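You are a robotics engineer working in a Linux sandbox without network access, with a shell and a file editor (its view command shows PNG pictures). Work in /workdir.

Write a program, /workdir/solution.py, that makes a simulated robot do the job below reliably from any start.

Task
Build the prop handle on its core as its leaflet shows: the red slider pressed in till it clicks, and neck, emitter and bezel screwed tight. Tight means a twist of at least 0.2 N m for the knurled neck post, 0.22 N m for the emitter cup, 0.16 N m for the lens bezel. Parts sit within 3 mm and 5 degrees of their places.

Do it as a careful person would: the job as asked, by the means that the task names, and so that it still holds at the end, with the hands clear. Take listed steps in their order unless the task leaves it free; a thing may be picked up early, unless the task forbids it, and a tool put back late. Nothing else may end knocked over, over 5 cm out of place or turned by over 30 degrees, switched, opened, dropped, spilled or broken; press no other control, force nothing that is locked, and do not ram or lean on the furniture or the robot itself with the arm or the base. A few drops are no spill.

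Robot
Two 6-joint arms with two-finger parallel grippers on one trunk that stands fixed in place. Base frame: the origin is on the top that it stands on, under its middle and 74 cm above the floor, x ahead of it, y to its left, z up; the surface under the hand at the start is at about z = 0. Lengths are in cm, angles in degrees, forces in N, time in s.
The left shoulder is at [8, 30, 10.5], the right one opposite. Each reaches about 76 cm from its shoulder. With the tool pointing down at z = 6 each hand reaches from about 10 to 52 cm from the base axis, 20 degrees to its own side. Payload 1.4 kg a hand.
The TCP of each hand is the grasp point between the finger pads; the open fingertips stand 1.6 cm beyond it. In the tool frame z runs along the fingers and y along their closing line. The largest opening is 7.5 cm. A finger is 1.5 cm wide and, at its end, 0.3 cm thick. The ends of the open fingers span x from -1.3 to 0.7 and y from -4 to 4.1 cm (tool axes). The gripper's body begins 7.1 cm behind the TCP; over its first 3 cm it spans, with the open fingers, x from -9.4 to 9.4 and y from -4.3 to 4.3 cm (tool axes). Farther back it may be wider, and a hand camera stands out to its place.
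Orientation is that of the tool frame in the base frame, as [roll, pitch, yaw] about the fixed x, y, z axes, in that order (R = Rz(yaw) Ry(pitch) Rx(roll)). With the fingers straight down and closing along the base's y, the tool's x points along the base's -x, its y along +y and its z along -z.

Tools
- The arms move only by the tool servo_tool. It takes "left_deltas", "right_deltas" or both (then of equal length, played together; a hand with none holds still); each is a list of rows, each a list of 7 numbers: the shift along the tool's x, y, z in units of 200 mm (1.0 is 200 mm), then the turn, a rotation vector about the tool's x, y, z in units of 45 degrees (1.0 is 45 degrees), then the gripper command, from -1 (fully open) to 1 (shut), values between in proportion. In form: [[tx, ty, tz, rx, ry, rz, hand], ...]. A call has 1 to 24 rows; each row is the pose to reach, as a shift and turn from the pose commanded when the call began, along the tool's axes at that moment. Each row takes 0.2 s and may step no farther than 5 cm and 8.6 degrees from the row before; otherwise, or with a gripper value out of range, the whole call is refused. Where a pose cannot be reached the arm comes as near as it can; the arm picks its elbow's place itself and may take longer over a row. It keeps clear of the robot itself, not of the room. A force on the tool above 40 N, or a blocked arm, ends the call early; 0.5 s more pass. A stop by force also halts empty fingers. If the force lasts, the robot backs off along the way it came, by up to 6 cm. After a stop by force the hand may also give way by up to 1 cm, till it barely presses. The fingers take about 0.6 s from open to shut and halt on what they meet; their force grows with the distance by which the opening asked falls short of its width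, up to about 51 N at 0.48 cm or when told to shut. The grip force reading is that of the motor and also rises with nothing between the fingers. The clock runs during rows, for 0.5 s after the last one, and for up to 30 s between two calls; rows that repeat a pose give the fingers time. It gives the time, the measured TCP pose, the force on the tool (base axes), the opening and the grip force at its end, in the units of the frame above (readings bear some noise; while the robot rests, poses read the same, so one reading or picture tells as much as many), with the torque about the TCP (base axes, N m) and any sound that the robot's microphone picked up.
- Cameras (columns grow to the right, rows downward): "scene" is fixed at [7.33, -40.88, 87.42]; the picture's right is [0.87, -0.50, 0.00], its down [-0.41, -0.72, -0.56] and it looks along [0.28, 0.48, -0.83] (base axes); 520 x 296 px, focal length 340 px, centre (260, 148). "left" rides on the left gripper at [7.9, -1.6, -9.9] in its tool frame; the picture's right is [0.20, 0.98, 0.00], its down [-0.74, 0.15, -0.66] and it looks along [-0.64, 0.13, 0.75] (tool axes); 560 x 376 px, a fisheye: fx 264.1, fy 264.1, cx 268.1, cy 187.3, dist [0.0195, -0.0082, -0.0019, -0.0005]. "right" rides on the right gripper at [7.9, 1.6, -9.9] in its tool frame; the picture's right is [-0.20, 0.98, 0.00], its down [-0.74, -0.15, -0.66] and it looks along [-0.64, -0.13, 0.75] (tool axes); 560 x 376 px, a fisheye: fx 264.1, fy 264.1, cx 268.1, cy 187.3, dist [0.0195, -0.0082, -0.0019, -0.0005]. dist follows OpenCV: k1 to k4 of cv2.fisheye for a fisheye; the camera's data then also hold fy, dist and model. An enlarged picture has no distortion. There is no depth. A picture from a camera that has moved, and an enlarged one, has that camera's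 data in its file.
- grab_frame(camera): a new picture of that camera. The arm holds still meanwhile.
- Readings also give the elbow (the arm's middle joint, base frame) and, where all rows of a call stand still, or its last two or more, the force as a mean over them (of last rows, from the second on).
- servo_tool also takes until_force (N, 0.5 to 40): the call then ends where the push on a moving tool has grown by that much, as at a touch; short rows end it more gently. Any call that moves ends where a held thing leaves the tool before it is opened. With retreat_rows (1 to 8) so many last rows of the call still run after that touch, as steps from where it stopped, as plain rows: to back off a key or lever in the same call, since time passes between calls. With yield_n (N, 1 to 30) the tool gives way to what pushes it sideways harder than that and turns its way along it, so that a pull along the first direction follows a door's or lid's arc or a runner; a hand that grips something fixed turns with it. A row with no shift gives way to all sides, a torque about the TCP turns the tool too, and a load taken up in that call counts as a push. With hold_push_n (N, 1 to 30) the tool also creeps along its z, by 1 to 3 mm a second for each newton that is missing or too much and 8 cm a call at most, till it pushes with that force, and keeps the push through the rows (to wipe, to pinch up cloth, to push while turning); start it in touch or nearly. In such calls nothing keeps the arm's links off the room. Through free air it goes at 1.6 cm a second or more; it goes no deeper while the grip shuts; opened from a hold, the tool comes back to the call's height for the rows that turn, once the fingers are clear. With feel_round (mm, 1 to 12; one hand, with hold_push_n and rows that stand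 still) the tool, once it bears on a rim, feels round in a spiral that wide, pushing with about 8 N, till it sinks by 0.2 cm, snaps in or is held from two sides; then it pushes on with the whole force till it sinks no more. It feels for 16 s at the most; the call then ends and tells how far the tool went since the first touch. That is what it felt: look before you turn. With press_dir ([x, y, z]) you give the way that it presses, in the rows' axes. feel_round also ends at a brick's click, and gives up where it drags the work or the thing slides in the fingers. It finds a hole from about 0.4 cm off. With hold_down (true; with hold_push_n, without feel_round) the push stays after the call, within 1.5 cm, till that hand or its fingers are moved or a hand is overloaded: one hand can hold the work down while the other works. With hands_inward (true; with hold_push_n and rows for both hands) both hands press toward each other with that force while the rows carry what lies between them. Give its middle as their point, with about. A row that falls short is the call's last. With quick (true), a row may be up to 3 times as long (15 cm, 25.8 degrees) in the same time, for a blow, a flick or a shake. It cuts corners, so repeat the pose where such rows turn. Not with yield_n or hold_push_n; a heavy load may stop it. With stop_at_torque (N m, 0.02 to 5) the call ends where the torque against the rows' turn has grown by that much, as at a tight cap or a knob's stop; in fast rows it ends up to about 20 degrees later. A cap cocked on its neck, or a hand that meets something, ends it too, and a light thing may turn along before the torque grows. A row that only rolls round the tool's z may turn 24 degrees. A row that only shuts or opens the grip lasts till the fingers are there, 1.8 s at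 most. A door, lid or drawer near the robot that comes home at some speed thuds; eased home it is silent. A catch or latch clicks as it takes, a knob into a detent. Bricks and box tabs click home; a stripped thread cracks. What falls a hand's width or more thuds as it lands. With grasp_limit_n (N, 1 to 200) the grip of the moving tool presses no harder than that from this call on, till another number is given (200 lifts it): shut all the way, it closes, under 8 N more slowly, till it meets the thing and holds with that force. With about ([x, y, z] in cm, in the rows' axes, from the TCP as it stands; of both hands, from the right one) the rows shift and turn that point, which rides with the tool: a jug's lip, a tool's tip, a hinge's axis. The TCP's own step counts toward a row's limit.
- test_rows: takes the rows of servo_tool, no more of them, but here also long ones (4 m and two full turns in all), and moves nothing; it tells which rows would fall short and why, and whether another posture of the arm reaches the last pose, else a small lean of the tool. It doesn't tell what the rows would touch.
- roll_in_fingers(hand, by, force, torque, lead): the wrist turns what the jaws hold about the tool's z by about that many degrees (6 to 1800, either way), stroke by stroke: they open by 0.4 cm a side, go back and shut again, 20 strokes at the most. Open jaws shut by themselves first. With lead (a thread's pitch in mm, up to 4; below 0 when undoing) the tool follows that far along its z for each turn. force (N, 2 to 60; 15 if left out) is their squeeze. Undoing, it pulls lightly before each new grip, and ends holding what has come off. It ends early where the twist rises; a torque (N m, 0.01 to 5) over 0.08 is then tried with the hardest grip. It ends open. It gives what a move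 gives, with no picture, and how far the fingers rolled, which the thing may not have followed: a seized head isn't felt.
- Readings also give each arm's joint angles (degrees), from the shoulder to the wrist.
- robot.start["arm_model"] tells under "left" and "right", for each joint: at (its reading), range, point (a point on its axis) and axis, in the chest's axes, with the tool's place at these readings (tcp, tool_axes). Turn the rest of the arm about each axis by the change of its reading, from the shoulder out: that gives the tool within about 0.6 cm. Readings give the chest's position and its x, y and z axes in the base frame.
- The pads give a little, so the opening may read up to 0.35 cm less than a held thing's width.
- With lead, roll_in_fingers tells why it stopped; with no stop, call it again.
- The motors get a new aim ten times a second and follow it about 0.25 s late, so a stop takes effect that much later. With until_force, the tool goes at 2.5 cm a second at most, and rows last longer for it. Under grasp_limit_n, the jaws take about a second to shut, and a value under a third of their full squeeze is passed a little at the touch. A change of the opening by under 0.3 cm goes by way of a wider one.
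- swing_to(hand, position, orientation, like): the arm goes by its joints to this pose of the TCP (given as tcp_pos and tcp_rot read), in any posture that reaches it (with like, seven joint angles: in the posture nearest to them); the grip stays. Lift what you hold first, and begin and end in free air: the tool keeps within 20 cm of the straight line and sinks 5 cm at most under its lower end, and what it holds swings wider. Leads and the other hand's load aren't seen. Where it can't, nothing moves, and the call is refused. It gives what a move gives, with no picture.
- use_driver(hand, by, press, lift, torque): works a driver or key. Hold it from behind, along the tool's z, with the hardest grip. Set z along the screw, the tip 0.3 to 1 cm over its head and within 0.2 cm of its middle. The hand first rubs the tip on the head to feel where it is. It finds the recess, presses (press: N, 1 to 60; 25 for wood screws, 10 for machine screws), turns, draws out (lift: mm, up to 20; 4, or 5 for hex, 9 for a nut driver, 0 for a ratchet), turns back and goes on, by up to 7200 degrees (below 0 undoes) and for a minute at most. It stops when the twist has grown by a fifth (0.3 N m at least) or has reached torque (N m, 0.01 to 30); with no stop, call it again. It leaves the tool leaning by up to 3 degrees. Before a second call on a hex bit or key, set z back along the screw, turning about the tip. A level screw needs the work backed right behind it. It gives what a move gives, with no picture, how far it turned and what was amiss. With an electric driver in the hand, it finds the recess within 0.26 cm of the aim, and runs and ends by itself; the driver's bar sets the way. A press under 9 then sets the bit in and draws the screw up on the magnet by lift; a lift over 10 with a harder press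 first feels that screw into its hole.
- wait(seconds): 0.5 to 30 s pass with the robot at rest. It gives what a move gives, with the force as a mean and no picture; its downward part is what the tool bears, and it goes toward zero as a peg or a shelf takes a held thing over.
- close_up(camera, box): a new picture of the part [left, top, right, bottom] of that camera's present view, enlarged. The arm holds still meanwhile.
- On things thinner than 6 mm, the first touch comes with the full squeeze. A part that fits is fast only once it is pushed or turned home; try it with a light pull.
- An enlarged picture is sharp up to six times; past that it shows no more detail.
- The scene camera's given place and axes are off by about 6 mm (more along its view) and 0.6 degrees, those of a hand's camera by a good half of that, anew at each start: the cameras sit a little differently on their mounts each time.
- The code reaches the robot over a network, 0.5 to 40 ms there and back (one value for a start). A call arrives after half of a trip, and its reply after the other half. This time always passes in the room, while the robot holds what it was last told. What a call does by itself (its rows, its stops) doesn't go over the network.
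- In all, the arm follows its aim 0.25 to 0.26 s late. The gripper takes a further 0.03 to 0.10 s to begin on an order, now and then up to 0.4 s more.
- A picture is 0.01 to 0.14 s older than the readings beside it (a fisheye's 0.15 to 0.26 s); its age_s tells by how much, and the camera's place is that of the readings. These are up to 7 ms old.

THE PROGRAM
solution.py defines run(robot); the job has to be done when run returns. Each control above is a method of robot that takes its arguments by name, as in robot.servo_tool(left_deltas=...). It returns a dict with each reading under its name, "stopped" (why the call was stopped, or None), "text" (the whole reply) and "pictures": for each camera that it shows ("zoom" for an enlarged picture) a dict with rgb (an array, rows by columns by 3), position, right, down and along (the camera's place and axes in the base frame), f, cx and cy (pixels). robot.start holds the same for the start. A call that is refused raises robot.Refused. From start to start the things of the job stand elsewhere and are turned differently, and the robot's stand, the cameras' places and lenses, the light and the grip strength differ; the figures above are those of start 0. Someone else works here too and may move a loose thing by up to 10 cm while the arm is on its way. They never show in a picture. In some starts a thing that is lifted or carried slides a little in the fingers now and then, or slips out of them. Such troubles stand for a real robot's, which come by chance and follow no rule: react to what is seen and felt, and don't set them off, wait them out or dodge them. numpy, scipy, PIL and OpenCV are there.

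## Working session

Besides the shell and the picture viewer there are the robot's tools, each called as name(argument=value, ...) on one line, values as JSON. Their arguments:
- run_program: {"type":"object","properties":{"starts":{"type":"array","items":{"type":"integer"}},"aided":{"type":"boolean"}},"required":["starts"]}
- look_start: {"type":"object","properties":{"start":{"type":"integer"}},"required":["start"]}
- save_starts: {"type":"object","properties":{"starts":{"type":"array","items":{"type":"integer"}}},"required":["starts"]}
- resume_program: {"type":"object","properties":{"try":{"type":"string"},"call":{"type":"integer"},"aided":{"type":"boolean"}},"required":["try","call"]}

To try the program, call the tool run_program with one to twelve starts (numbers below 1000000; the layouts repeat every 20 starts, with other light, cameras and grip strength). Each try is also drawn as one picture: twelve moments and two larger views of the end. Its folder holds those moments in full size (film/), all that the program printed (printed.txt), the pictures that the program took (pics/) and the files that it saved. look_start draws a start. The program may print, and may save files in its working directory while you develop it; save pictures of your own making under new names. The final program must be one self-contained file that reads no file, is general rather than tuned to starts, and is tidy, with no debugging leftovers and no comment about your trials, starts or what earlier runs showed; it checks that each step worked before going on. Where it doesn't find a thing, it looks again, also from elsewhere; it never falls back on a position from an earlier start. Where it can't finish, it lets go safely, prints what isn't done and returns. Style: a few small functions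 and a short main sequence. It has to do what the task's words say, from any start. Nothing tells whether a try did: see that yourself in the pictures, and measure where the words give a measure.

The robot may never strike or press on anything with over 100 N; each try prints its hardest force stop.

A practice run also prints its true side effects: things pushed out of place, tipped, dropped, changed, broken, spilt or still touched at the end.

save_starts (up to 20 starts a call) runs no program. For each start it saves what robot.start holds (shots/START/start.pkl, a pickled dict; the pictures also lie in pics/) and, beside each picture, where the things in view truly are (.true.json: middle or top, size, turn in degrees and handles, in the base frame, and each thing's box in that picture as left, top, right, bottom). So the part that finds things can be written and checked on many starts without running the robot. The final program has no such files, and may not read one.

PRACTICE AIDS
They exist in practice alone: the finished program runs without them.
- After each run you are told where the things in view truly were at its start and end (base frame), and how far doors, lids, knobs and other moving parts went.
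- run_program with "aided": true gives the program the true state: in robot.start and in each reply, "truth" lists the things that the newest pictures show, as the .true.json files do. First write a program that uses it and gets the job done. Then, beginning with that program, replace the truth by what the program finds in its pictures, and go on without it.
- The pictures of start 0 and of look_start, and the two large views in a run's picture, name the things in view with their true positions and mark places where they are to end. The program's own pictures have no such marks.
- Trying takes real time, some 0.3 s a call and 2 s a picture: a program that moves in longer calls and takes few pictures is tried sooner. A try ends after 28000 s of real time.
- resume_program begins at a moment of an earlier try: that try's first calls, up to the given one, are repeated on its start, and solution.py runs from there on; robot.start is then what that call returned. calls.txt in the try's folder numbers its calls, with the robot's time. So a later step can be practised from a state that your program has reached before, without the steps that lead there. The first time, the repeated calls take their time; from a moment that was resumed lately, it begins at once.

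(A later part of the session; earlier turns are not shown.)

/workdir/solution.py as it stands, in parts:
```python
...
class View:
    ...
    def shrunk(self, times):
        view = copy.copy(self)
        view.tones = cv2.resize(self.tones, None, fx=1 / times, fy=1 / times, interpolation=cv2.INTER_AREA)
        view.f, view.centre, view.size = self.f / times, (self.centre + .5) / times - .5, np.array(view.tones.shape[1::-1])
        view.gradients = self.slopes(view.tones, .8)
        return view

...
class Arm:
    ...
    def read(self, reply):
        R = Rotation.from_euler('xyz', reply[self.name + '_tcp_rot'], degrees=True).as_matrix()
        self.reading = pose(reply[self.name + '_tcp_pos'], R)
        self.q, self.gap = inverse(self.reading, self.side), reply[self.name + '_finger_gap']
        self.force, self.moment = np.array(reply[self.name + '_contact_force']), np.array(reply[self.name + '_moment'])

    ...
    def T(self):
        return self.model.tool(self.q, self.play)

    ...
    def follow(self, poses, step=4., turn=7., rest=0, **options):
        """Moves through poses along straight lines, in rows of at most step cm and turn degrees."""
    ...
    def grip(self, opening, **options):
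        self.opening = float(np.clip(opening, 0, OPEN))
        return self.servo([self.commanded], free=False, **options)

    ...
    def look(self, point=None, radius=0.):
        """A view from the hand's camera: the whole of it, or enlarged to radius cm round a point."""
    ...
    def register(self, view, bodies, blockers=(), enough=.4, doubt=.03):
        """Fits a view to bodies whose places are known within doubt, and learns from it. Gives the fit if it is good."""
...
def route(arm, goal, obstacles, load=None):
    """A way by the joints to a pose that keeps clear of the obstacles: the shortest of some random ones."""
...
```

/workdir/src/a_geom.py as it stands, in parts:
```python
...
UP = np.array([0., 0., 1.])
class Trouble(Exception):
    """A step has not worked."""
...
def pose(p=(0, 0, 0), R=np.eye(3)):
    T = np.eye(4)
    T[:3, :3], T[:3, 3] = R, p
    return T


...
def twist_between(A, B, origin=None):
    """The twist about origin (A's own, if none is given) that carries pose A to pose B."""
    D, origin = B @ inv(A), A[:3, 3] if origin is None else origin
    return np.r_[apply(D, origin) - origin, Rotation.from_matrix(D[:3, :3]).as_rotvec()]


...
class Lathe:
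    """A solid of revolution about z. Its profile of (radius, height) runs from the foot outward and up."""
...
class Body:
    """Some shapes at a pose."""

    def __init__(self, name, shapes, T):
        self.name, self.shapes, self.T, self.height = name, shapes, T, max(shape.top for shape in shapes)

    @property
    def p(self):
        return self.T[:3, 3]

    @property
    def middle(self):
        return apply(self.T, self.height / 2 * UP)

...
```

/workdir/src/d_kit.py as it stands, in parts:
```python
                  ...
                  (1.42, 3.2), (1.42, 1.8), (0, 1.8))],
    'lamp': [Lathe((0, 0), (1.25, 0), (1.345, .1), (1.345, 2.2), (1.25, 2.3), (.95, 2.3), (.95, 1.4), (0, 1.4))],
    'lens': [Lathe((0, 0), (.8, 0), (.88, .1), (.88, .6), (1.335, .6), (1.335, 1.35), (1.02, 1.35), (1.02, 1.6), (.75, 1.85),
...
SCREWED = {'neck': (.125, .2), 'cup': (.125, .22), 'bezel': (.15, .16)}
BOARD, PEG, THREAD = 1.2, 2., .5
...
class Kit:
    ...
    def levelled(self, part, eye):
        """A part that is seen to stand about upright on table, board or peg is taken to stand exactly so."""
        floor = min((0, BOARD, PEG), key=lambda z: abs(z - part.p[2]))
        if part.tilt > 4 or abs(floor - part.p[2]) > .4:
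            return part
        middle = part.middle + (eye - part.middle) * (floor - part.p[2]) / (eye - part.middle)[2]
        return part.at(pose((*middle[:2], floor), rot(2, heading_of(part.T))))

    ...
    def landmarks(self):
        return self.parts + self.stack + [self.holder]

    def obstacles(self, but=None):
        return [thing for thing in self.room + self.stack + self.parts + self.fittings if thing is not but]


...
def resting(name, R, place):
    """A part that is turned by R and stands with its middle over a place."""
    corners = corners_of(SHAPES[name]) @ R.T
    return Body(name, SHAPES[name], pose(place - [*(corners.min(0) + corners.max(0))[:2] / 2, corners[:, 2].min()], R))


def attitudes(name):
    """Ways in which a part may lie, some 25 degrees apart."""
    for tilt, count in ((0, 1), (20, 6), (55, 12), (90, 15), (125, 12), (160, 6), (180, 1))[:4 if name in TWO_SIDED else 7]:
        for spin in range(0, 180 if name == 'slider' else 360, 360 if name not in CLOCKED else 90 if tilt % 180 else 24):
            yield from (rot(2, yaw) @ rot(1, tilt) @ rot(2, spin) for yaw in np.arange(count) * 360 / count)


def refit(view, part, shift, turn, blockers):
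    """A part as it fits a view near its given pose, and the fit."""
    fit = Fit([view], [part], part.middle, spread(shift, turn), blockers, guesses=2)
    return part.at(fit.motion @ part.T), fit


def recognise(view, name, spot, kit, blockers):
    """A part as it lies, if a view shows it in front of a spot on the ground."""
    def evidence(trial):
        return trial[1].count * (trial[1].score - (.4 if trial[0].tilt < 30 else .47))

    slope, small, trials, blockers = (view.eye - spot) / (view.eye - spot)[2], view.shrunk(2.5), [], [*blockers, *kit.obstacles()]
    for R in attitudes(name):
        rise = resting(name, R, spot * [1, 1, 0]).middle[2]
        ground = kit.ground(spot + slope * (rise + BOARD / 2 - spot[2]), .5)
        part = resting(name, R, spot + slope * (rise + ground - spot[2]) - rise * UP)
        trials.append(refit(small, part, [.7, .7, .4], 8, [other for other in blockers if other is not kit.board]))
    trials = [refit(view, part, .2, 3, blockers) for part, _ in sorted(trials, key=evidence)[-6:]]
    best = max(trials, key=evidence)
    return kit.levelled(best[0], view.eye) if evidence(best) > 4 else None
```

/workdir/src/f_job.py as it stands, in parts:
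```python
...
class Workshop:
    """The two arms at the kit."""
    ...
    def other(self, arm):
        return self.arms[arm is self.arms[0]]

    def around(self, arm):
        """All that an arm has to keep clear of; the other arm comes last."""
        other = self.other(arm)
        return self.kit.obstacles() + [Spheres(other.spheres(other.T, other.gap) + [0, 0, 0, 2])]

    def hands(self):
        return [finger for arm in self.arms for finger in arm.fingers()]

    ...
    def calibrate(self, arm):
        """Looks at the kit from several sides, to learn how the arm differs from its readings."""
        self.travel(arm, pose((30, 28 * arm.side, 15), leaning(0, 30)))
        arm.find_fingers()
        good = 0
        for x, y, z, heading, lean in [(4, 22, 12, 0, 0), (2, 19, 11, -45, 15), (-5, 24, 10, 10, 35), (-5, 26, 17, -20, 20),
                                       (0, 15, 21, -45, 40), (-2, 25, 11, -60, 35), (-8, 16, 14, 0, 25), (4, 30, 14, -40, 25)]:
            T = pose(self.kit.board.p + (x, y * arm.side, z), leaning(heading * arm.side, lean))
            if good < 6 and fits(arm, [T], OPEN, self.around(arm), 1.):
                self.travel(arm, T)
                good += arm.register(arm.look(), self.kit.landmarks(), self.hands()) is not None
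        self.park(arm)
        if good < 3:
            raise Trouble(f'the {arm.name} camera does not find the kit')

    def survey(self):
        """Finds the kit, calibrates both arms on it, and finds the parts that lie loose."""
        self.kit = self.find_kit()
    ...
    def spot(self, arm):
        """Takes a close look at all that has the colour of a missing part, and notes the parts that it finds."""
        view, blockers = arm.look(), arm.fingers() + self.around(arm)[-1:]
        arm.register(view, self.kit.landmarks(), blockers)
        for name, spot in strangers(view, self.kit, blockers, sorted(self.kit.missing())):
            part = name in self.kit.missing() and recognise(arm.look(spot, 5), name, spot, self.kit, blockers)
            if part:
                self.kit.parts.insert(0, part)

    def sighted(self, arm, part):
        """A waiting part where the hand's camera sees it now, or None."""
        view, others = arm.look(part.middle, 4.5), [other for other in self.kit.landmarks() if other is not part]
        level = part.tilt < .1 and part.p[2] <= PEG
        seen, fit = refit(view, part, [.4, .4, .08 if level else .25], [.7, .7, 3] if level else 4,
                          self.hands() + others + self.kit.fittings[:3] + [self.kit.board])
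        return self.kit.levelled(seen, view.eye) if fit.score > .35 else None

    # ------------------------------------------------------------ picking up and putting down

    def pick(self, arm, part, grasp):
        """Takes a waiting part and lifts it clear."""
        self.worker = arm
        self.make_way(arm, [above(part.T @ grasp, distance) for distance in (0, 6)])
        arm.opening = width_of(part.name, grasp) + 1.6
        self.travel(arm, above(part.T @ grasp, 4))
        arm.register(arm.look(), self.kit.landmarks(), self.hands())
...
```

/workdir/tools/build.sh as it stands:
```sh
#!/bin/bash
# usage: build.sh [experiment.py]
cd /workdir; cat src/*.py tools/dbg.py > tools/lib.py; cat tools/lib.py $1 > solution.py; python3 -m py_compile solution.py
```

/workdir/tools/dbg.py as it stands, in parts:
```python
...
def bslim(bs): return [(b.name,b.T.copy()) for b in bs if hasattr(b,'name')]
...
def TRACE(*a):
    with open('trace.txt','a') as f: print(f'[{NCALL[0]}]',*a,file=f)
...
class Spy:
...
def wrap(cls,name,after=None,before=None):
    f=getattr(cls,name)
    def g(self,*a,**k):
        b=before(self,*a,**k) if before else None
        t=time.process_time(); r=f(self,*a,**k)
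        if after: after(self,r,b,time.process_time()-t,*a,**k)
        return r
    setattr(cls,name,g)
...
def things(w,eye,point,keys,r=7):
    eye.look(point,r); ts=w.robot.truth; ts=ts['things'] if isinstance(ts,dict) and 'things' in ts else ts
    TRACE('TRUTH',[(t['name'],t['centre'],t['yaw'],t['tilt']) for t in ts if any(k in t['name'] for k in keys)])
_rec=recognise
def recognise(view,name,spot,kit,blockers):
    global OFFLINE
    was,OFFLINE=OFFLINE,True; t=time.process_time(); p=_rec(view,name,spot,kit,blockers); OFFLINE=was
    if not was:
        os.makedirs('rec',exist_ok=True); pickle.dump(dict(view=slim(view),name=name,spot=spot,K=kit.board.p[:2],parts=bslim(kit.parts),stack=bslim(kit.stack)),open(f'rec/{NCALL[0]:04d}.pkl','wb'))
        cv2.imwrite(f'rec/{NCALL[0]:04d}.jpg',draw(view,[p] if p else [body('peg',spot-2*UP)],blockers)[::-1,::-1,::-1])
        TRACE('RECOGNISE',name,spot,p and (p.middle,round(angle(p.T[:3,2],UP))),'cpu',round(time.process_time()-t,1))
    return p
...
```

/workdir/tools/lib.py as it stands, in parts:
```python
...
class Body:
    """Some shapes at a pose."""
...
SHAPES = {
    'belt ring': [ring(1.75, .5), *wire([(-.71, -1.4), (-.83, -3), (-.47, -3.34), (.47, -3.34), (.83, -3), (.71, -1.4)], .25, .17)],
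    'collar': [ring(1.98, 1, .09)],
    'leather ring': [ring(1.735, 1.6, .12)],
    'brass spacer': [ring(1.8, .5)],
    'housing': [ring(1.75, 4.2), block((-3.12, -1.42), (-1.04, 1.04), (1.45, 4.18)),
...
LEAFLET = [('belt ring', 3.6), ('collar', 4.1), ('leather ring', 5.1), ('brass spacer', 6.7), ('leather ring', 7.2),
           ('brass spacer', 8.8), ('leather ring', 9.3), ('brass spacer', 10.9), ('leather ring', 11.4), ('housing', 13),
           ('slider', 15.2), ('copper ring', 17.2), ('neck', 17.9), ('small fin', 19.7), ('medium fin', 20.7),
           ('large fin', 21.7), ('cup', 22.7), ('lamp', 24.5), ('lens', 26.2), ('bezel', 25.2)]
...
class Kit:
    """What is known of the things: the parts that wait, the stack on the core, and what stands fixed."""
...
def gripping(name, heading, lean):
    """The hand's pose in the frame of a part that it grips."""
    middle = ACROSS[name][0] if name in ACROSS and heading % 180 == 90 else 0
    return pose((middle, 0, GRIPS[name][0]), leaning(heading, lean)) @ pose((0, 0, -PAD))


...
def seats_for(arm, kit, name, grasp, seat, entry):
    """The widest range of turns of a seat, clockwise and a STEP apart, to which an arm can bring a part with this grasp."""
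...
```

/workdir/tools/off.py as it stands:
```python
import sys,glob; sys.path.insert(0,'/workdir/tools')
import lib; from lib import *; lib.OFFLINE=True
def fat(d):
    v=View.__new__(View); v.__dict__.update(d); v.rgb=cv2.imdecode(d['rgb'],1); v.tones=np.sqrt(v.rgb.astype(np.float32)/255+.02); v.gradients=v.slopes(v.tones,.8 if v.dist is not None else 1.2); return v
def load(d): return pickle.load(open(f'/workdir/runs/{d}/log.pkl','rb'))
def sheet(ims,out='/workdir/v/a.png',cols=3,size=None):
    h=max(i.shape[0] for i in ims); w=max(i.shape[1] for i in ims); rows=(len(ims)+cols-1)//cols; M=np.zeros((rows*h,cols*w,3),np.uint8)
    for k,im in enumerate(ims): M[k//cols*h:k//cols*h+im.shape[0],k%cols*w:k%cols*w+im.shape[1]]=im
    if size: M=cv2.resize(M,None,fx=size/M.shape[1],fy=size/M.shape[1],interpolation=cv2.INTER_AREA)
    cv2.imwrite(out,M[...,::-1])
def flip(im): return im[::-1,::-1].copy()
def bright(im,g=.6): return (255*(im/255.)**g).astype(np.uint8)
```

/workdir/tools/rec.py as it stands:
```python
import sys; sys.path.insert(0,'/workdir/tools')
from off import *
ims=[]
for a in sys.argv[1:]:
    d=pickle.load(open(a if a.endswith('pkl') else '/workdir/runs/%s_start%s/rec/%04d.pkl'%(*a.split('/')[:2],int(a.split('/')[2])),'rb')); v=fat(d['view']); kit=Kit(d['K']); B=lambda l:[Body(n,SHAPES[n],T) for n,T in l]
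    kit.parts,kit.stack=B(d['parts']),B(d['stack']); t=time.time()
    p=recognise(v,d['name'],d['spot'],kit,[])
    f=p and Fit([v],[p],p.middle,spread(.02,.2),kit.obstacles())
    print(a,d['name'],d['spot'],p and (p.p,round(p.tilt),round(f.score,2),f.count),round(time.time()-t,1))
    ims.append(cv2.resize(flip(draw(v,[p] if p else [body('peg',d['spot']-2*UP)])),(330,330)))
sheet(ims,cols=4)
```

```bash
cd /workdir && cat > /tmp/sub.py <<'E'
def sub(f,a,b,n=1):
    f='/workdir/'+f; s=open(f).read(); assert a in s,(f,a); s=s.replace(a,b,n); open(f,'w').write(s)
E
python3 - <<'E'
import sys; sys.path.insert(0,'/tmp')
from sub import sub
sub('src/d_kit.py',"Lathe((0, 0), (1.25, 0), (1.345, .1), (1.345, 2.2), (1.25, 2.3), (.95, 2.3), (.95, 1.4), (0, 1.4))","Lathe((0, 0), (1.28, 0), (1.335, .06), (1.335, 2.22), (.95, 2.29), (.95, 1.7), (0, 1.7))")
s=open('/workdir/src/d_kit.py').read(); a=s.index('def recognise(')
s=s[:a]+'''def recognise(view, name, spot, kit, blockers, guess=None):
    """A part as it lies, if a view shows it in line with a spot. A guess at it is kept unless another way fits better."""
    def evidence(trial):
        return trial[1].count * (trial[1].score - (.36 if trial[0].tilt < 30 else .42))

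    slope, small, trials = (view.eye - spot) / (view.eye - spot)[2], view.shrunk(2.5), []
    blockers = [*blockers, *kit.obstacles(guess)]
    for R in attitudes(name):
        rise = resting(name, R, spot * [1, 1, 0]).middle[2]
        ground = kit.ground(spot + slope * (rise + BOARD / 2 - spot[2]), .5)
        part = resting(name, R, spot + slope * (rise + ground - spot[2]) - rise * UP)
        trials.append(refit(small, part, [.7, .7, .4], 8, [other for other in blockers if other is not kit.board]))
    best = max((refit(view, part, .2, 3, blockers) for part, _ in sorted(trials, key=evidence)[-6:]), key=evidence)
    if guess:
        trial = refit(view, refit(view, guess, [.4, .4, .25], 4, blockers)[0], .2, 2, blockers)
        best = trial if evidence(trial) > .75 * evidence(best) else best
    return kit.levelled(best[0], view.eye) if evidence(best) > 10 else None


'''
open('/workdir/src/d_kit.py','w').write(s)
sub('src/a_geom.py','''    """Some shapes at a pose."""
''','''    """Some shapes at a pose."""
    loose = False  # true of a part that has no peg or rest to hold it
''')
sub('src/f_job.py','''            if part:
                self.kit.parts.insert(0, part)
''','''            if part:
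                part.loose = True
                self.kit.parts.insert(0, part)
''')
s=open('/workdir/src/f_job.py').read(); a=s.index('    def sighted('); b=s.index('    # ------------------------------------------------------------ picking up')
s=s[:a]+'''    def sight(self, arm, part):
        """Looks whether a waiting part is where it was taken to be, and corrects its pose."""
        arm.register(arm.look(), self.kit.landmarks(), self.hands())
        view = arm.look(part.middle, 4.5)
        if part.loose:
            seen = recognise(view, part.name, part.middle, self.kit, self.hands(), part)
        else:
            others = [other for other in self.kit.landmarks() if other is not part] + self.kit.fittings[:3] + [self.kit.board]
            seen, fit = refit(view, part, [.4, .4, .08], [.7, .7, 3], self.hands() + others)
            seen = self.kit.levelled(seen, view.eye) if fit.score > .35 else None
        if seen is None:
            if part.loose or self.mishaps:
                self.kit.parts.remove(part)
            raise Trouble(f'the {part.name} is not where it was')
        change, part.T = twist_between(part.T, seen.T, part.middle), seen.T
        if np.linalg.norm(change[:3]) > 1.2 or np.degrees(np.linalg.norm(change[3:])) > 10:
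            raise Trouble(f'the {part.name} lies otherwise than it seemed')

'''+s[b:]
open('/workdir/src/f_job.py','w').write(s)
sub('src/f_job.py','''        arm.register(arm.look(), self.kit.landmarks(), self.hands())
        seen = self.sighted(arm, part)
        if seen is None:
            self.kit.parts.remove(part)
            raise Trouble(f'the {part.name} is not where it was')
        part.T, G = seen.T, seen.T @ grasp
''','''        self.sight(arm, part)
        G = part.T @ grasp
''')
sub('tools/dbg.py','''def recognise(view,name,spot,kit,blockers):''','''def recognise(view,name,spot,kit,blockers,guess=None):''')
sub('tools/dbg.py','''p=_rec(view,name,spot,kit,blockers);''','''p=_rec(view,name,spot,kit,blockers,guess);''')
sub('tools/dbg.py','''parts=bslim(kit.parts),stack''','''parts=bslim([q for q in kit.parts if q is not guess]),guess=guess and guess.T,blockers=bslim(blockers),stack''')
E
cat > exp/e10.py <<'E'
import re
START=int((re.findall(r'start(\d+)',os.getcwd()) or [-1])[-1])
DROPS={}
_run=run
def print(*a,**k):
    import builtins; builtins.print(*a,**k)
    if not k: TRACE('SAY',*a)
say=print
def run(robot):
    robot=Spy(robot); TRACE('cwd',os.getcwd(),START); drops=list(DROPS.get(START,())); rnd=np.random.default_rng(abs(START))
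    wrap(Workshop,'tighten',lambda w,r,b,dt,a,*k:TRACE('TIGHT',r,k[-1]))
    def before(w,name,z): TAG[0]=name; TRACE('MOUNT',name,robot.last['time'])
    def after(w,r,b,dt,name,z):
        if robot.truth and (name in SCREWED or name in ('lamp','lens','slider')): things(w,w.other(w.worker),w.kit.stack[0].p+(z-6)*UP,('belt','housing',name),14)
    wrap(Workshop,'mount',after,before)
    _travel=Workshop.travel
    def travel(w,arm,goal,**k):
        if arm.load and arm.load.name in drops:
            drops.remove(arm.load.name); way=route(arm,goal,w.around(arm),arm.load); arm.follow(way[:max(1,int(len(way)*rnd.uniform(.2,.75)))]); arm.grip(arm.gap+1); arm.grip(0)
            raise Trouble(f'test drop of the {arm.load.name} at {arm.T[:3,3]}')
        return _travel(w,arm,goal,**k)
    Workshop.travel=travel
    try: _run(robot)
    except Exception:
        import traceback; say(traceback.format_exc()[-600:])
    robot.grab_frame(camera='scene')
E
export OMP_NUM_THREADS=1 OPENBLAS_NUM_THREADS=1; tools/build.sh exp/e10.py; python3 tools/rec.py 028/24/38 028/28/37 028/35/277 028/24/388; python3 -m pyflakes solution.py 2>/dev/null | head
```

```text
028/24/38 bezel [ 20.58 -19.68   0.42] (array([ 20.36, -19.5 ,   0.62]), 21, np.float64(0.76), 645) 7.1
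028/28/37 lamp [ 42.6  -34.33   1.3 ] (array([ 40.73, -33.83,   1.2 ]), 0, np.float64(0.69), 296) 4.7
028/35/277 leather ring [38.6  20.54  1.3 ] (array([37.51, 20.05,  3.03]), 90, np.float64(0.7), 450) 3.7
028/24/388 leather ring [43.27 18.01  1.3 ] (array([42.27, 18.03,  1.37]), 4, np.float64(0.65), 425) 4.6
```

run_program(starts=[44,49,46,53], aided=true)

```text
start 44: the program ran to its end; ended at 1627 s after 914 calls; force stops 0; side effects: prop bezel is still touched; picture: runs/031_start44/film.png
truly, at the start (base frame, cm): belt ring middle [34.3, 14.1, 2.3], turned -90.0 degrees; ribbed collar middle [42.1, 30.0, 2.5], turned -90.0 degrees; leather grip ring middle [26.5, 22.5, 2.8], turned -90.0 degrees; brass spacer middle [34.3, 37.5, 2.3], turned -90.0 degrees; leather grip ring middle [42.1, 15.0, 2.8], turned -90.0 degrees; brass spacer middle [26.5, 30.0, 2.3], turned -90.0 degrees; leather grip ring middle [34.3, 22.5, 2.8], turned -90.0 degrees; brass spacer middle [26.5, 15.0, 2.3], turned -90.0 degrees; leather grip ring middle [42.1, 22.5, 2.8], turned -90.0 degrees; switch housing middle [33.6, 30.0, 4.1], turned -90.0 degrees; copper ring middle [26.5, -22.6, 2.4], turned -90.0 degrees; small cooling fin middle [26.5, -7.0, 2.5], turned -90.0 degrees; medium cooling fin middle [42.1, -22.6, 2.5], turned -90.0 degrees; large cooling fin middle [34.3, -7.0, 2.5], turned -90.0 degrees; lamp module middle [40.9, -29.2, 2.4], turned 138.0 degrees; green lens middle [39.8, 0.7, 2.2], turned -56.0 degrees
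truly, at the end (base frame, cm): belt ring middle [32.5, 5.3, 3.8], turned -92.0 degrees; ribbed collar middle [32.6, 6.1, 4.6], turned -151.0 degrees; leather grip ring middle [32.6, 6.1, 5.9], turned -80.0 degrees; brass spacer middle [32.6, 6.1, 6.9], turned -152.0 degrees; leather grip ring middle [32.6, 6.2, 8.0], turned -116.0 degrees; brass spacer middle [32.6, 6.2, 9.0], turned 173.0 degrees; leather grip ring middle [32.6, 6.2, 10.1], turned -116.0 degrees; brass spacer middle [32.6, 6.2, 11.1], turned -118.0 degrees; leather grip ring middle [32.6, 6.2, 12.2], turned -120.0 degrees; switch housing middle [31.9, 6.2, 15.1], turned -97.0 degrees; copper ring middle [32.6, 6.2, 17.5], turned -139.0 degrees; small cooling fin middle [32.6, 6.2, 20.2], turned -99.0 degrees; medium cooling fin middle [32.5, 6.2, 21.2], turned -65.0 degrees; large cooling fin middle [32.5, 6.2, 22.2], turned -100.0 degrees; lamp module middle [32.6, 6.1, 25.6], turned -158.0 degrees; green lens middle [32.6, 6.1, 27.2], turned -25.0 degrees
Mishap: no grasp fits the bezel as it lay.
Mishap: no grasp fits the bezel as it lay.
Mishap: no grasp fits the bezel as it lay.
Mishap: no grasp fits the bezel as it lay.
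Mishap: no grasp fits the bezel as it lay.
Mishap: there is no place to put the bezel down.
Mishap: there is no place to put the bezel down.
Mishap: there is no place to put the bezel down.
Mishap: there is no place to put the bezel down.
Mishap: there is no place to put the bezel down.
Stopped: there is no place to put the bezel down. Not mounted: bezel.

start 49: the program ran to its end; ended at 1501 s after 844 calls; force stops 0; side effects: prop lamp is still touched; picture: runs/031_start49/film.png
truly, at the start (base frame, cm): belt ring middle [34.3, 9.1, 2.3], turned -90.0 degrees; ribbed collar middle [42.1, 25.0, 2.5], turned -90.0 degrees; leather grip ring middle [26.5, 17.5, 2.8], turned -90.0 degrees; brass spacer middle [34.3, 32.5, 2.3], turned -90.0 degrees; leather grip ring middle [42.1, 10.0, 2.8], turned -90.0 degrees; brass spacer middle [26.5, 25.0, 2.3], turned -90.0 degrees; leather grip ring middle [34.3, 17.5, 2.8], turned -90.0 degrees; brass spacer middle [26.5, 10.0, 2.3], turned -90.0 degrees; leather grip ring middle [42.1, 17.5, 2.8], turned -90.0 degrees; switch housing middle [33.6, 25.0, 4.1], turned -90.0 degrees; copper ring middle [26.5, -27.6, 2.4], turned -90.0 degrees; small cooling fin middle [26.5, -12.0, 2.5], turned -90.0 degrees; medium cooling fin middle [42.1, -27.6, 2.5], turned -90.0 degrees; large cooling fin middle [34.3, -12.0, 2.5], turned -90.0 degrees; lamp module middle [34.3, -46.6, 1.3], turned -10.0 degrees; green lens middle [24.6, -36.7, 2.2], turned 143.0 degrees
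truly, at the end (base frame, cm): belt ring middle [33.6, -1.9, 3.8], turned -85.0 degrees; ribbed collar middle [33.5, -1.0, 4.6], turned -117.0 degrees; leather grip ring middle [33.5, -1.0, 5.9], turned -85.0 degrees; brass spacer middle [33.5, -1.0, 6.9], turned -165.0 degrees; leather grip ring middle [33.5, -1.0, 8.0], turned -119.0 degrees; brass spacer middle [33.5, -1.0, 9.0], turned -164.0 degrees; leather grip ring middle [33.5, -1.0, 10.1], turned -122.0 degrees; brass spacer middle [33.5, -1.1, 11.1], turned -94.0 degrees; leather grip ring middle [33.5, -1.0, 12.2], turned -125.0 degrees; switch housing middle [32.8, -0.9, 15.1], turned -95.0 degrees; copper ring middle [33.5, -1.0, 17.5], turned -60.0 degrees; small cooling fin middle [33.5, -1.0, 20.2], turned -102.0 degrees; medium cooling fin middle [33.5, -1.0, 21.2], turned -68.0 degrees; large cooling fin middle [33.5, -1.0, 22.2], turned -69.0 degrees; lamp module middle [27.3, -31.8, 16.6], turned 55.0 degrees; green lens middle [24.6, -36.7, 2.2], turned 143.0 degrees
Mishap: no grasp fits the lamp as it lay.
Mishap: no grasp fits the lamp as it lay.
Mishap: no grasp fits the lamp as it lay.
Mishap: no grasp fits the lamp as it lay.
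Mishap: no grasp fits the lamp as it lay.
Mishap: there is no place to put the lamp down.
Mishap: there is no place to put the lamp down.
Mishap: there is no place to put the lamp down.
Mishap: there is no place to put the lamp down.
Mishap: there is no place to put the lamp down.
Stopped: there is no place to put the lamp down. Not mounted: lamp, lens, bezel.

start 46: the program ran to its end; ended at 1907 s after 1031 calls; force stops 0; side effects: none; picture: runs/031_start46/film.png
truly, at the start (base frame, cm): belt ring middle [29.3, 9.1, 2.3], turned -90.0 degrees; ribbed collar middle [37.1, 25.0, 2.5], turned -90.0 degrees; leather grip ring middle [21.5, 17.5, 2.8], turned -90.0 degrees; brass spacer middle [29.3, 32.5, 2.3], turned -90.0 degrees; leather grip ring middle [37.1, 10.0, 2.8], turned -90.0 degrees; brass spacer middle [21.5, 25.0, 2.3], turned -90.0 degrees; leather grip ring middle [29.3, 17.5, 2.8], turned -90.0 degrees; brass spacer middle [21.5, 10.0, 2.3], turned -90.0 degrees; leather grip ring middle [37.1, 17.5, 2.8], turned -90.0 degrees; switch housing middle [28.6, 25.0, 4.1], turned -90.0 degrees; copper ring middle [21.5, -27.6, 2.4], turned -90.0 degrees; small cooling fin middle [21.5, -12.0, 2.5], turned -90.0 degrees; medium cooling fin middle [37.1, -27.6, 2.5], turned -90.0 degrees; large cooling fin middle [29.3, -12.0, 2.5], turned -90.0 degrees; lamp module middle [11.5, -18.0, 1.2], turned 146.0 degrees; green lens middle [12.2, -0.7, 1.0], turned -77.0 degrees
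truly, at the end (base frame, cm): belt ring middle [28.5, -1.8, 3.8], turned -90.0 degrees; ribbed collar middle [28.5, -1.0, 4.6], turned -126.0 degrees; leather grip ring middle [28.5, -1.0, 5.9], turned -54.0 degrees; brass spacer middle [28.6, -1.0, 6.9], turned -162.0 degrees; leather grip ring middle [28.5, -1.0, 8.0], turned -126.0 degrees; brass spacer middle [28.5, -0.9, 9.0], turned -55.0 degrees; leather grip ring middle [28.5, -1.0, 10.1], turned -127.0 degrees; brass spacer middle [28.5, -1.0, 11.1], turned -128.0 degrees; leather grip ring middle [28.5, -1.0, 12.2], turned -130.0 degrees; switch housing middle [27.8, -0.9, 15.1], turned -94.0 degrees; copper ring middle [28.5, -1.0, 17.5], turned -171.0 degrees; large cooling fin middle [28.5, -1.0, 22.2], turned -99.0 degrees; lamp module middle [28.5, -1.0, 25.6], turned -143.0 degrees; green lens middle [28.4, -1.0, 27.2], turned -117.0 degrees; switch slider middle [26.1, -0.8, 17.0], turned -92.0 degrees; knurled neck post middle [28.5, -1.0, 20.8], turned -85.0 degrees
Mishap: no grasp fits the bezel as it lay.
Mishap: no grasp fits the bezel as it lay.
Mishap: no grasp fits the bezel as it lay.
Mishap: no grasp fits the bezel as it lay.
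Mishap: the bezel lies otherwise than it seemed.
Mishap: no grasp fits the bezel as it lay.
Mishap: the fingers met something at the bezel.
Mishap: no grasp fits the bezel as it lay.
Mishap: no grasp fits the bezel as it lay.
Mishap: the bezel is not where it was.
Stopped: the bezel could not be mounted. Not mounted: bezel.

start 53: the program ran to its end; ended at 2002 s after 1031 calls; force stops 0; side effects: none; picture: runs/031_start53/film.png
truly, at the start (base frame, cm): belt ring middle [34.3, 24.1, 2.3], turned -90.0 degrees; ribbed collar middle [42.1, 40.0, 2.5], turned -90.0 degrees; leather grip ring middle [26.5, 32.5, 2.8], turned -90.0 degrees; brass spacer middle [34.3, 47.5, 2.3], turned -90.0 degrees; leather grip ring middle [42.1, 25.0, 2.8], turned -90.0 degrees; brass spacer middle [26.5, 40.0, 2.3], turned -90.0 degrees; leather grip ring middle [34.3, 32.5, 2.8], turned -90.0 degrees; brass spacer middle [26.5, 25.0, 2.3], turned -90.0 degrees; leather grip ring middle [42.1, 32.5, 2.8], turned -90.0 degrees; switch housing middle [33.6, 40.0, 4.1], turned -90.0 degrees; copper ring middle [26.5, -12.6, 2.4], turned -90.0 degrees; medium cooling fin middle [42.1, -12.6, 2.5], turned -90.0 degrees; large cooling fin middle [34.3, 3.0, 2.5], turned -90.0 degrees; lamp module middle [47.4, -7.1, 2.4], turned 19.0 degrees; switch slider middle [42.1, 3.0, 3.0], turned -90.0 degrees; knurled neck post middle [34.3, -4.8, 4.9], turned -90.0 degrees
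truly, at the end (base frame, cm): belt ring middle [33.5, 13.1, 3.8], turned -90.0 degrees; ribbed collar middle [33.5, 14.0, 4.6], turned -140.0 degrees; leather grip ring middle [33.5, 14.0, 5.9], turned -176.0 degrees; brass spacer middle [33.5, 14.0, 6.9], turned -140.0 degrees; leather grip ring middle [33.5, 14.0, 8.0], turned -102.0 degrees; brass spacer middle [33.5, 14.0, 9.0], turned -177.0 degrees; leather grip ring middle [33.5, 14.0, 10.1], turned -141.0 degrees; brass spacer middle [33.4, 14.0, 11.1], turned -143.0 degrees; leather grip ring middle [33.5, 14.0, 12.2], turned -145.0 degrees; switch housing middle [32.8, 14.1, 15.1], turned -99.0 degrees; copper ring middle [33.5, 14.0, 17.5], turned -55.0 degrees; small cooling fin middle [33.5, 14.0, 20.2], turned -78.0 degrees; medium cooling fin middle [33.5, 14.0, 21.2], turned -79.0 degrees; large cooling fin middle [33.5, 14.0, 22.2], turned -77.0 degrees; switch slider middle [31.1, 14.4, 17.0], turned -99.0 degrees; knurled neck post middle [33.5, 14.0, 20.8], turned -100.0 degrees
Mishap: the fingers have missed the housing.
Mishap: the left arm finds no free way.
Mishap: no grasp fits the bezel as it lay.
Mishap: no grasp fits the bezel as it lay.
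Mishap: the right arm finds no free way.
Mishap: the right arm finds no free way.
Mishap: no grasp fits the bezel as it lay.
Mishap: no grasp fits the bezel as it lay.
Mishap: no grasp fits the bezel as it lay.
Mishap: no grasp fits the bezel as it lay.
Mishap: no grasp fits the bezel as it lay.
Mishap: the right arm finds no free way.
Stopped: the bezel could not be mounted. Not mounted: bezel.
```

```bash
cd /workdir; for s in 44 49 46 53; do echo == $s; grep -E "cwd|MOUNT (slider|neck|small|cup|lamp|lens|bezel)|TIGHT|TRUTH" runs/031_start$s/trace.txt | cut -c1-250; done; ls runs/031_start44
```

```text
== 44
[0] cwd /workdir/runs/031_start44 44
[316] MOUNT slider 512.0
[347] TRUTH [('belt ring', [33.4, 3.1, 3.8], -91.0, 0), ('switch housing', [32.8, 4.0, 15.0], -89.0, 0)]
[379] MOUNT neck 618.3
[494] TIGHT True 0.3550000000000001
[498] TRUTH [('belt ring', [33.4, 3.1, 3.8], -93.0, 0), ('switch housing', [32.8, 4.0, 15.1], -95.0, 0)]
[498] MOUNT small fin 820.7
[597] MOUNT cup 953.5
[712] TIGHT True 0.402
[716] TRUTH [('belt ring', [33.4, 3.1, 3.8], -93.0, 0), ('switch housing', [32.8, 4.1, 15.1], -97.0, 0)]
[716] MOUNT lamp 1162.5
[756] TRUTH [('belt ring', [33.4, 3.1, 3.8], -93.0, 0), ('switch housing', [32.8, 4.1, 15.1], -97.0, 0), ('lamp module', [33.5, 4.0, 25.6], 171.0, 0)]
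[756] MOUNT lens 1222.6
[789] TRUTH [('belt ring', [33.4, 3.1, 3.8], -93.0, 0), ('switch housing', [32.8, 4.1, 15.1], -97.0, 0), ('green lens', [33.5, 4.0, 27.2], -59.0, 0)]
[789] MOUNT bezel 1280.5
== 49
[0] cwd /workdir/runs/031_start49 49
[321] MOUNT slider 534.6
[354] TRUTH [('belt ring', [33.6, -1.9, 3.8], -85.0, 0), ('switch housing', [32.8, -1.0, 15.0], -89.0, 0)]
[386] MOUNT neck 632.9
[503] TIGHT True 0.37000000000000005
[507] TRUTH [('belt ring', [33.5, -1.9, 3.8], -87.0, 0), ('switch housing', [32.8, -0.9, 15.1], -94.0, 0)]
[507] MOUNT small fin 837.8
[585] MOUNT cup 953.1
[718] TIGHT True 0.402
[722] TRUTH [('belt ring', [33.5, -1.9, 3.8], -86.0, 0), ('switch housing', [32.8, -0.9, 15.1], -96.0, 0)]
[722] MOUNT lamp 1189.1
== 46
[0] cwd /workdir/runs/031_start46 46
[345] MOUNT slider 579.1
[418] TRUTH [('belt ring', [28.5, -1.8, 3.8], -90.0, 0), ('switch housing', [27.8, -1.0, 15.0], -88.0, 0)]
[441] MOUNT neck 706.9
[555] TIGHT True 0.3500000000000001
[559] TRUTH [('belt ring', [28.5, -1.8, 3.8], -91.0, 0), ('switch housing', [27.8, -0.9, 15.1], -93.0, 0)]
[559] MOUNT small fin 910.8
[656] MOUNT cup 1048.0
[770] TIGHT True 0.402
[774] TRUTH [('belt ring', [28.5, -1.8, 3.8], -91.0, 0), ('switch housing', [27.8, -0.9, 15.1], -96.0, 0)]
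[774] MOUNT lamp 1261.1
[905] TRUTH [('belt ring', [28.5, -1.8, 3.8], -90.0, 0), ('switch housing', [27.8, -0.9, 15.1], -94.0, 0), ('lamp module', [28.5, -1.0, 25.6], -143.0, 0)]
[905] MOUNT lens 1436.0
[930] TRUTH [('belt ring', [28.5, -1.8, 3.8], -90.0, 0), ('switch housing', [27.8, -0.9, 15.1], -94.0, 0), ('green lens', [28.4, -1.0, 27.2], -117.0, 0)]
[930] MOUNT bezel 1493.2
== 53
[0] cwd /workdir/runs/031_start53 53
[361] MOUNT slider 568.0
[391] TRUTH [('belt ring', [33.5, 13.2, 3.8], -88.0, 0), ('switch housing', [32.8, 14.0, 15.0], -90.0, 0), ('switch slider', [31.0, 14.0, 16.9], -90.0, 0)]
[416] MOUNT neck 677.7
[534] TIGHT True 0.36500000000000005
[538] TRUTH [('switch housing', [32.8, 14.1, 15.1], -96.0, 0), ('knurled neck post', [33.5, 14.0, 20.8], -94.0, 0)]
[538] MOUNT small fin 883.5
[663] MOUNT cup 1098.7
[784] TIGHT True 0.41200000000000003
[788] TRUTH [('switch housing', [32.8, 14.1, 15.1], -99.0, 0), ('emitter cup', [33.5, 14.0, 24.2], -120.0, 0)]
[788] MOUNT lamp 1326.4
[837] TRUTH [('switch housing', [32.8, 14.1, 15.1], -99.0, 0), ('lamp module', [33.5, 14.0, 25.6], 5.0, 0)]
[837] MOUNT lens 1405.8
[879] TRUTH [('belt ring', [33.5, 13.1, 3.8], -90.0, 0), ('switch housing', [32.8, 14.1, 15.1], -99.0, 0), ('green lens', [33.5, 14.0, 27.2], 147.0, 0)]
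[879] MOUNT bezel 1472.4
calls.txt
film
film.png
fits
pics
printed.txt
rec
solution.py
trace.txt
```

View /workdir/runs/031_start44/film.png

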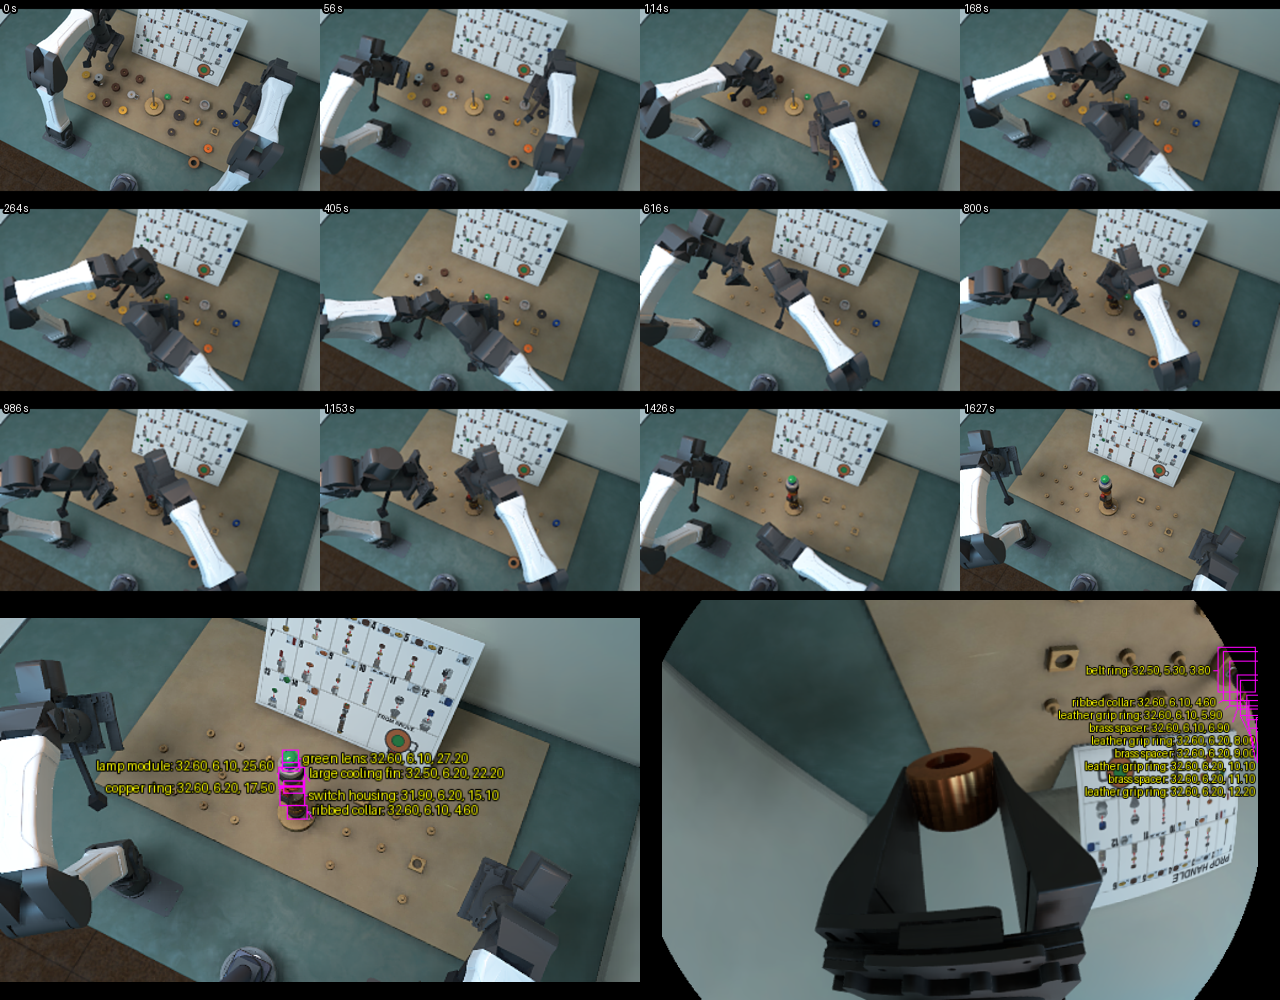

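```bash
cd /workdir && grep -E "SEAT (belt|hous)" runs/031_start*/trace.txt | cut -c1-140; echo; awk '/MOUNT bezel/{f=1} f' runs/031_start44/trace.txt | grep -E "PICK|SETDOWN|RECOG|SAY|until_force|grasp_limit" | cut -c1-200 | head -32; echo; awk '/MOUNT lamp/{f=1} f' runs/031_start49/trace.txt | grep -E "PICK|SETDOWN|RECOG|SAY" | cut -c1-200 | head -24
```

```text
runs/031_start44/trace.txt:[68] SEAT belt ring -1.0 ([33.5, 3.1, 3.9], -91.0, 0)
runs/031_start44/trace.txt:[316] SEAT housing 0.1 ([32.7, 4.0, 15.0], -90.0, 0)
runs/031_start46/trace.txt:[83] SEAT belt ring 0.8 ([28.5, -1.8, 3.9], -90.0, 0)
runs/031_start46/trace.txt:[345] SEAT housing -0.3 ([27.7, -1.0, 15.0], -91.0, 0)
runs/031_start49/trace.txt:[84] SEAT belt ring -2.9 ([33.5, -1.9, 3.9], -84.0, 0)
runs/031_start49/trace.txt:[321] SEAT housing 0.3 ([32.8, -1.0, 15.0], -89.0, 0)
runs/031_start53/trace.txt:[95] SEAT belt ring 2.7 ([33.5, 13.2, 3.9], -88.0, 0)
runs/031_start53/trace.txt:[361] SEAT housing 0.6 ([32.8, 14.0, 15.0], -90.0, 0)

[789] PICK bezel right [ 20.08 -19.32   1.93] tilt 19 heading 39 slant 29 lean 45
[792] RECOGNISE bezel [ 20.08 -19.32   1.93] (array([ 20.  , -19.42,   1.93]), 20) cpu 10.2
[794] servo_tool r 4 {'until_force': 8} t 1301.8 p [19.38, -18.6, 3.07] F [-0.5, 0.2, 0.1] M [0.01, -0.01, -0.03] gap 5.81 0.0 |  
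[796] servo_tool r 1 {'grasp_limit_n': 200} t 1304.2 p [19.39, -18.69, 2.98] F [-0.7, 0.3, -0.7] M [-0.03, -0.02, 0.0] gap 4.22 58.2 |  
[802] servo_tool r 4 {'until_force': 4} t 1317.3 p [12.45, 1.88, 3.74] F [0.5, 0.3, -0.1] M [-0.05, -0.01, 0.02] gap 4.22 58.0 |  
[804] SETDOWN [13.64  0.85  7.  ] cpu 1.5
[804] SAY Mishap: no grasp fits the bezel as it lay.
[808] RECOGNISE bezel [14.26  3.45  0.1 ] (array([13.55,  2.09,  2.12]), 90) cpu 9.5
[808] PICK bezel right [13.55  2.09  2.12] tilt 90 heading 76 slant 35 lean 60
[811] RECOGNISE bezel [13.55  2.09  2.12] (array([13.52,  1.96,  2.16]), 90) cpu 9.6
[813] servo_tool r 4 {'until_force': 8} t 1355.7 p [12.57, 2.0, 3.25] F [0.3, -0.1, 0.4] M [-0.01, 0.0, 0.0] gap 5.9 0.1 |  
[815] servo_tool r 1 {'grasp_limit_n': 200} t 1358.1 p [12.57, 1.99, 3.25] F [0.4, -0.5, -0.2] M [0.01, 0.0, 0.02] gap 4.18 57.6 |  
[820] servo_tool r 4 {'until_force': 4} t 1364.8 p [12.68, 2.15, 3.68] F [0.4, -0.4, 0.7] M [-0.06, 0.0, -0.04] gap 4.18 58.1 |  
[822] SETDOWN [13.69  1.02  6.96] cpu 0.5
[822] SAY Mishap: no grasp fits the bezel as it lay.
[827] RECOGNISE bezel [14.1   0.35  0.1 ] (array([14.45,  1.74,  2.07]), 90) cpu 9.9
[827] PICK bezel right [14.45  1.74  2.07] tilt 90 heading 76 slant 30 lean 60
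[833] RECOGNISE bezel [14.45  1.74  2.07] (array([14.52,  1.88,  2.1 ]), 90) cpu 10.0
[835] servo_tool r 4 {'until_force': 8} t 1421.1 p [13.3, 1.97, 3.5] F [-1.2, 0.0, 0.0] M [0.0, -0.01, -0.01] gap 5.9 0.1 |  
[837] servo_tool r 1 {'grasp_limit_n': 200} t 1423.4 p [13.13, 1.99, 3.52] F [-0.3, -0.2, 0.3] M [0.04, -0.02, 0.02] gap 4.12 57.9 |  
[842] servo_tool r 4 {'until_force': 4} t 1429.6 p [12.71, 2.07, 3.58] F [-0.5, 0.7, 0.1] M [-0.02, 0.0, -0.01] gap 4.12 57.8 |  
[844] SETDOWN [13.67  0.92  7.04] cpu 0.5
[844] SAY Mishap: no grasp fits the bezel as it lay.
[847] RECOGNISE bezel [14.75  3.41  0.1 ] (array([14.02,  2.06,  1.96]), 90) cpu 11.3
[847] PICK bezel left [14.02  2.06  1.96] tilt 90 heading -104 slant 30 lean 120
[853] RECOGNISE bezel [14.02  2.06  1.96] (array([13.95,  1.84,  2.1 ]), 90) cpu 7.8
[855] servo_tool l 3 {'until_force': 8} t 1476.7 p [13.66, 2.16, 2.87] F [0.8, 1.4, 0.2] M [0.03, 0.01, 0.02] gap 5.86 0.0 |  
[857] servo_tool l 1 {'grasp_limit_n': 200} t 1479.1 p [13.76, 2.15, 2.84] F [-0.1, -0.3, 0.8] M [-0.02, -0.02, 0.01] gap 4.11 57.9 |  
[862] servo_tool l 4 {'until_force': 4} t 1488.5 p [13.73, -1.61, 3.36] F [-0.3, 0.6, 0.1] M [-0.04, 0.04, -0.05] gap 4.11 57.4 |  
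[864] SETDOWN [13.96 -1.91  7.19] cpu 0.6
[864] SAY Mishap: no grasp fits the bezel as it lay.
[870] RECOGNISE bezel [14.5  -0.43  0.1 ] (array([14.08, -1.92,  2.12]), 90) cpu 7.1

[722] PICK lamp right [ 34.09 -46.83   1.21] tilt 86 heading -101 slant 34 lean 120
[726] RECOGNISE lamp [ 34.09 -46.83   1.21] (array([ 34.07, -46.95,   1.26]), 86) cpu 6.8
[742] SETDOWN [13.47  2.08  6.32] cpu 3.9
[742] SAY Mishap: no grasp fits the lamp as it lay.
[748] RECOGNISE lamp [14.94  0.46  0.1 ] (array([14.67,  1.25,  1.38]), 89) cpu 8.3
[748] PICK lamp left [14.67  1.25  1.38] tilt 89 heading -17 slant 22 lean 75
[751] RECOGNISE lamp [14.67  1.25  1.38] (array([14.61,  1.26,  1.36]), 89) cpu 8.7
[762] SETDOWN [13.78 -0.81  6.31] cpu 0.4
[762] SAY Mishap: no grasp fits the lamp as it lay.
[765] RECOGNISE lamp [13.29 -2.88  0.1 ] (array([13.62, -2.04,  1.34]), 88) cpu 7.4
[765] PICK lamp left [13.62 -2.04  1.34] tilt 88 heading -77 slant 43 lean 45
[769] RECOGNISE lamp [13.62 -2.04  1.34] (array([13.61, -2.23,  1.34]), 90) cpu 8.5
[781] SETDOWN [13.56 -0.33  5.95] cpu 0.4
[781] SAY Mishap: no grasp fits the lamp as it lay.
[784] RECOGNISE lamp [13.44 -2.9   0.1 ] (array([13.3 , -2.09,  1.35]), 86) cpu 8.2
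[784] PICK lamp left [13.3  -2.09  1.35] tilt 86 heading -76 slant 34 lean 120
[787] RECOGNISE lamp [13.3  -2.09  1.35] (array([13.32, -2.11,  1.33]), 90) cpu 8.0
[798] SETDOWN [14.6  -1.88  6.17] cpu 3.0
[798] SAY Mishap: no grasp fits the lamp as it lay.
[802] RECOGNISE lamp [13.87 -1.77  0.1 ] (array([13.47, -1.28,  1.27]), 89) cpu 8.6
[802] PICK lamp left [13.47 -1.28  1.27] tilt 89 heading -168 slant 31 lean 120
[807] RECOGNISE lamp [13.47 -1.28  1.27] (array([13.41, -1.22,  1.29]), 86) cpu 6.5
[819] SETDOWN [13.76 -1.98  5.97] cpu 0.4
[819] SAY Mishap: no grasp fits the lamp as it lay.
```

```bash
cd /workdir && cat > /tmp/t3.py <<'E'
import sys; sys.path.insert(0,'/workdir/tools')
from off import *; from kk import KK
class R: pass
r=R(); r.start=pickle.load(open('/workdir/shots/0/start.pkl','rb'))
for K in sorted(set(KK.values())):
    w=Workshop(r); w.kit=kit=Kit(np.array(K)); kit.parts=[]
    for name,z in LEAFLET[:19]: kit.stack.append(Body(name,SHAPES[name],kit.seat(name,z)[0]))
    seat,entry=kit.seat('bezel',25.2); out=[]
    for arm in w.arms:
        out.append(arm.name[0]+str([len(seats_for(arm,kit,'bezel',gripping('bezel',0,l),seat,entry)) for l in (35,40,45,50,55,60,65)]))
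    print(K,entry,out)
E
python3 /tmp/t3.py
```

```text
(29.3, -6.0) 3.0500000000000007 ['l[0, 0, 5, 9, 11, 13, 15]', 'r[0, 3, 9, 11, 13, 13, 15]']
(29.3, -1.0) 3.0500000000000007 ['l[0, 0, 7, 11, 13, 13, 15]', 'r[0, 0, 7, 11, 13, 13, 15]']
(29.3, 4.0) 3.0500000000000007 ['l[0, 1, 9, 11, 13, 13, 15]', 'r[0, 0, 7, 11, 13, 13, 15]']
(34.3, -1.0) 3.0500000000000007 ['l[0, 0, 5, 9, 13, 13, 15]', 'r[0, 0, 7, 11, 13, 13, 15]']
(34.3, 4.0) 3.0500000000000007 ['l[0, 0, 7, 11, 13, 13, 15]', 'r[0, 0, 0, 9, 11, 13, 15]']
(34.3, 9.0) 3.0500000000000007 ['l[0, 1, 9, 11, 13, 13, 15]', 'r[0, 0, 0, 0, 7, 11, 13]']
(34.3, 14.0) 3.0500000000000007 ['l[0, 3, 9, 11, 13, 13, 13]', 'r[0, 0, 0, 0, 0, 7, 11]']
```

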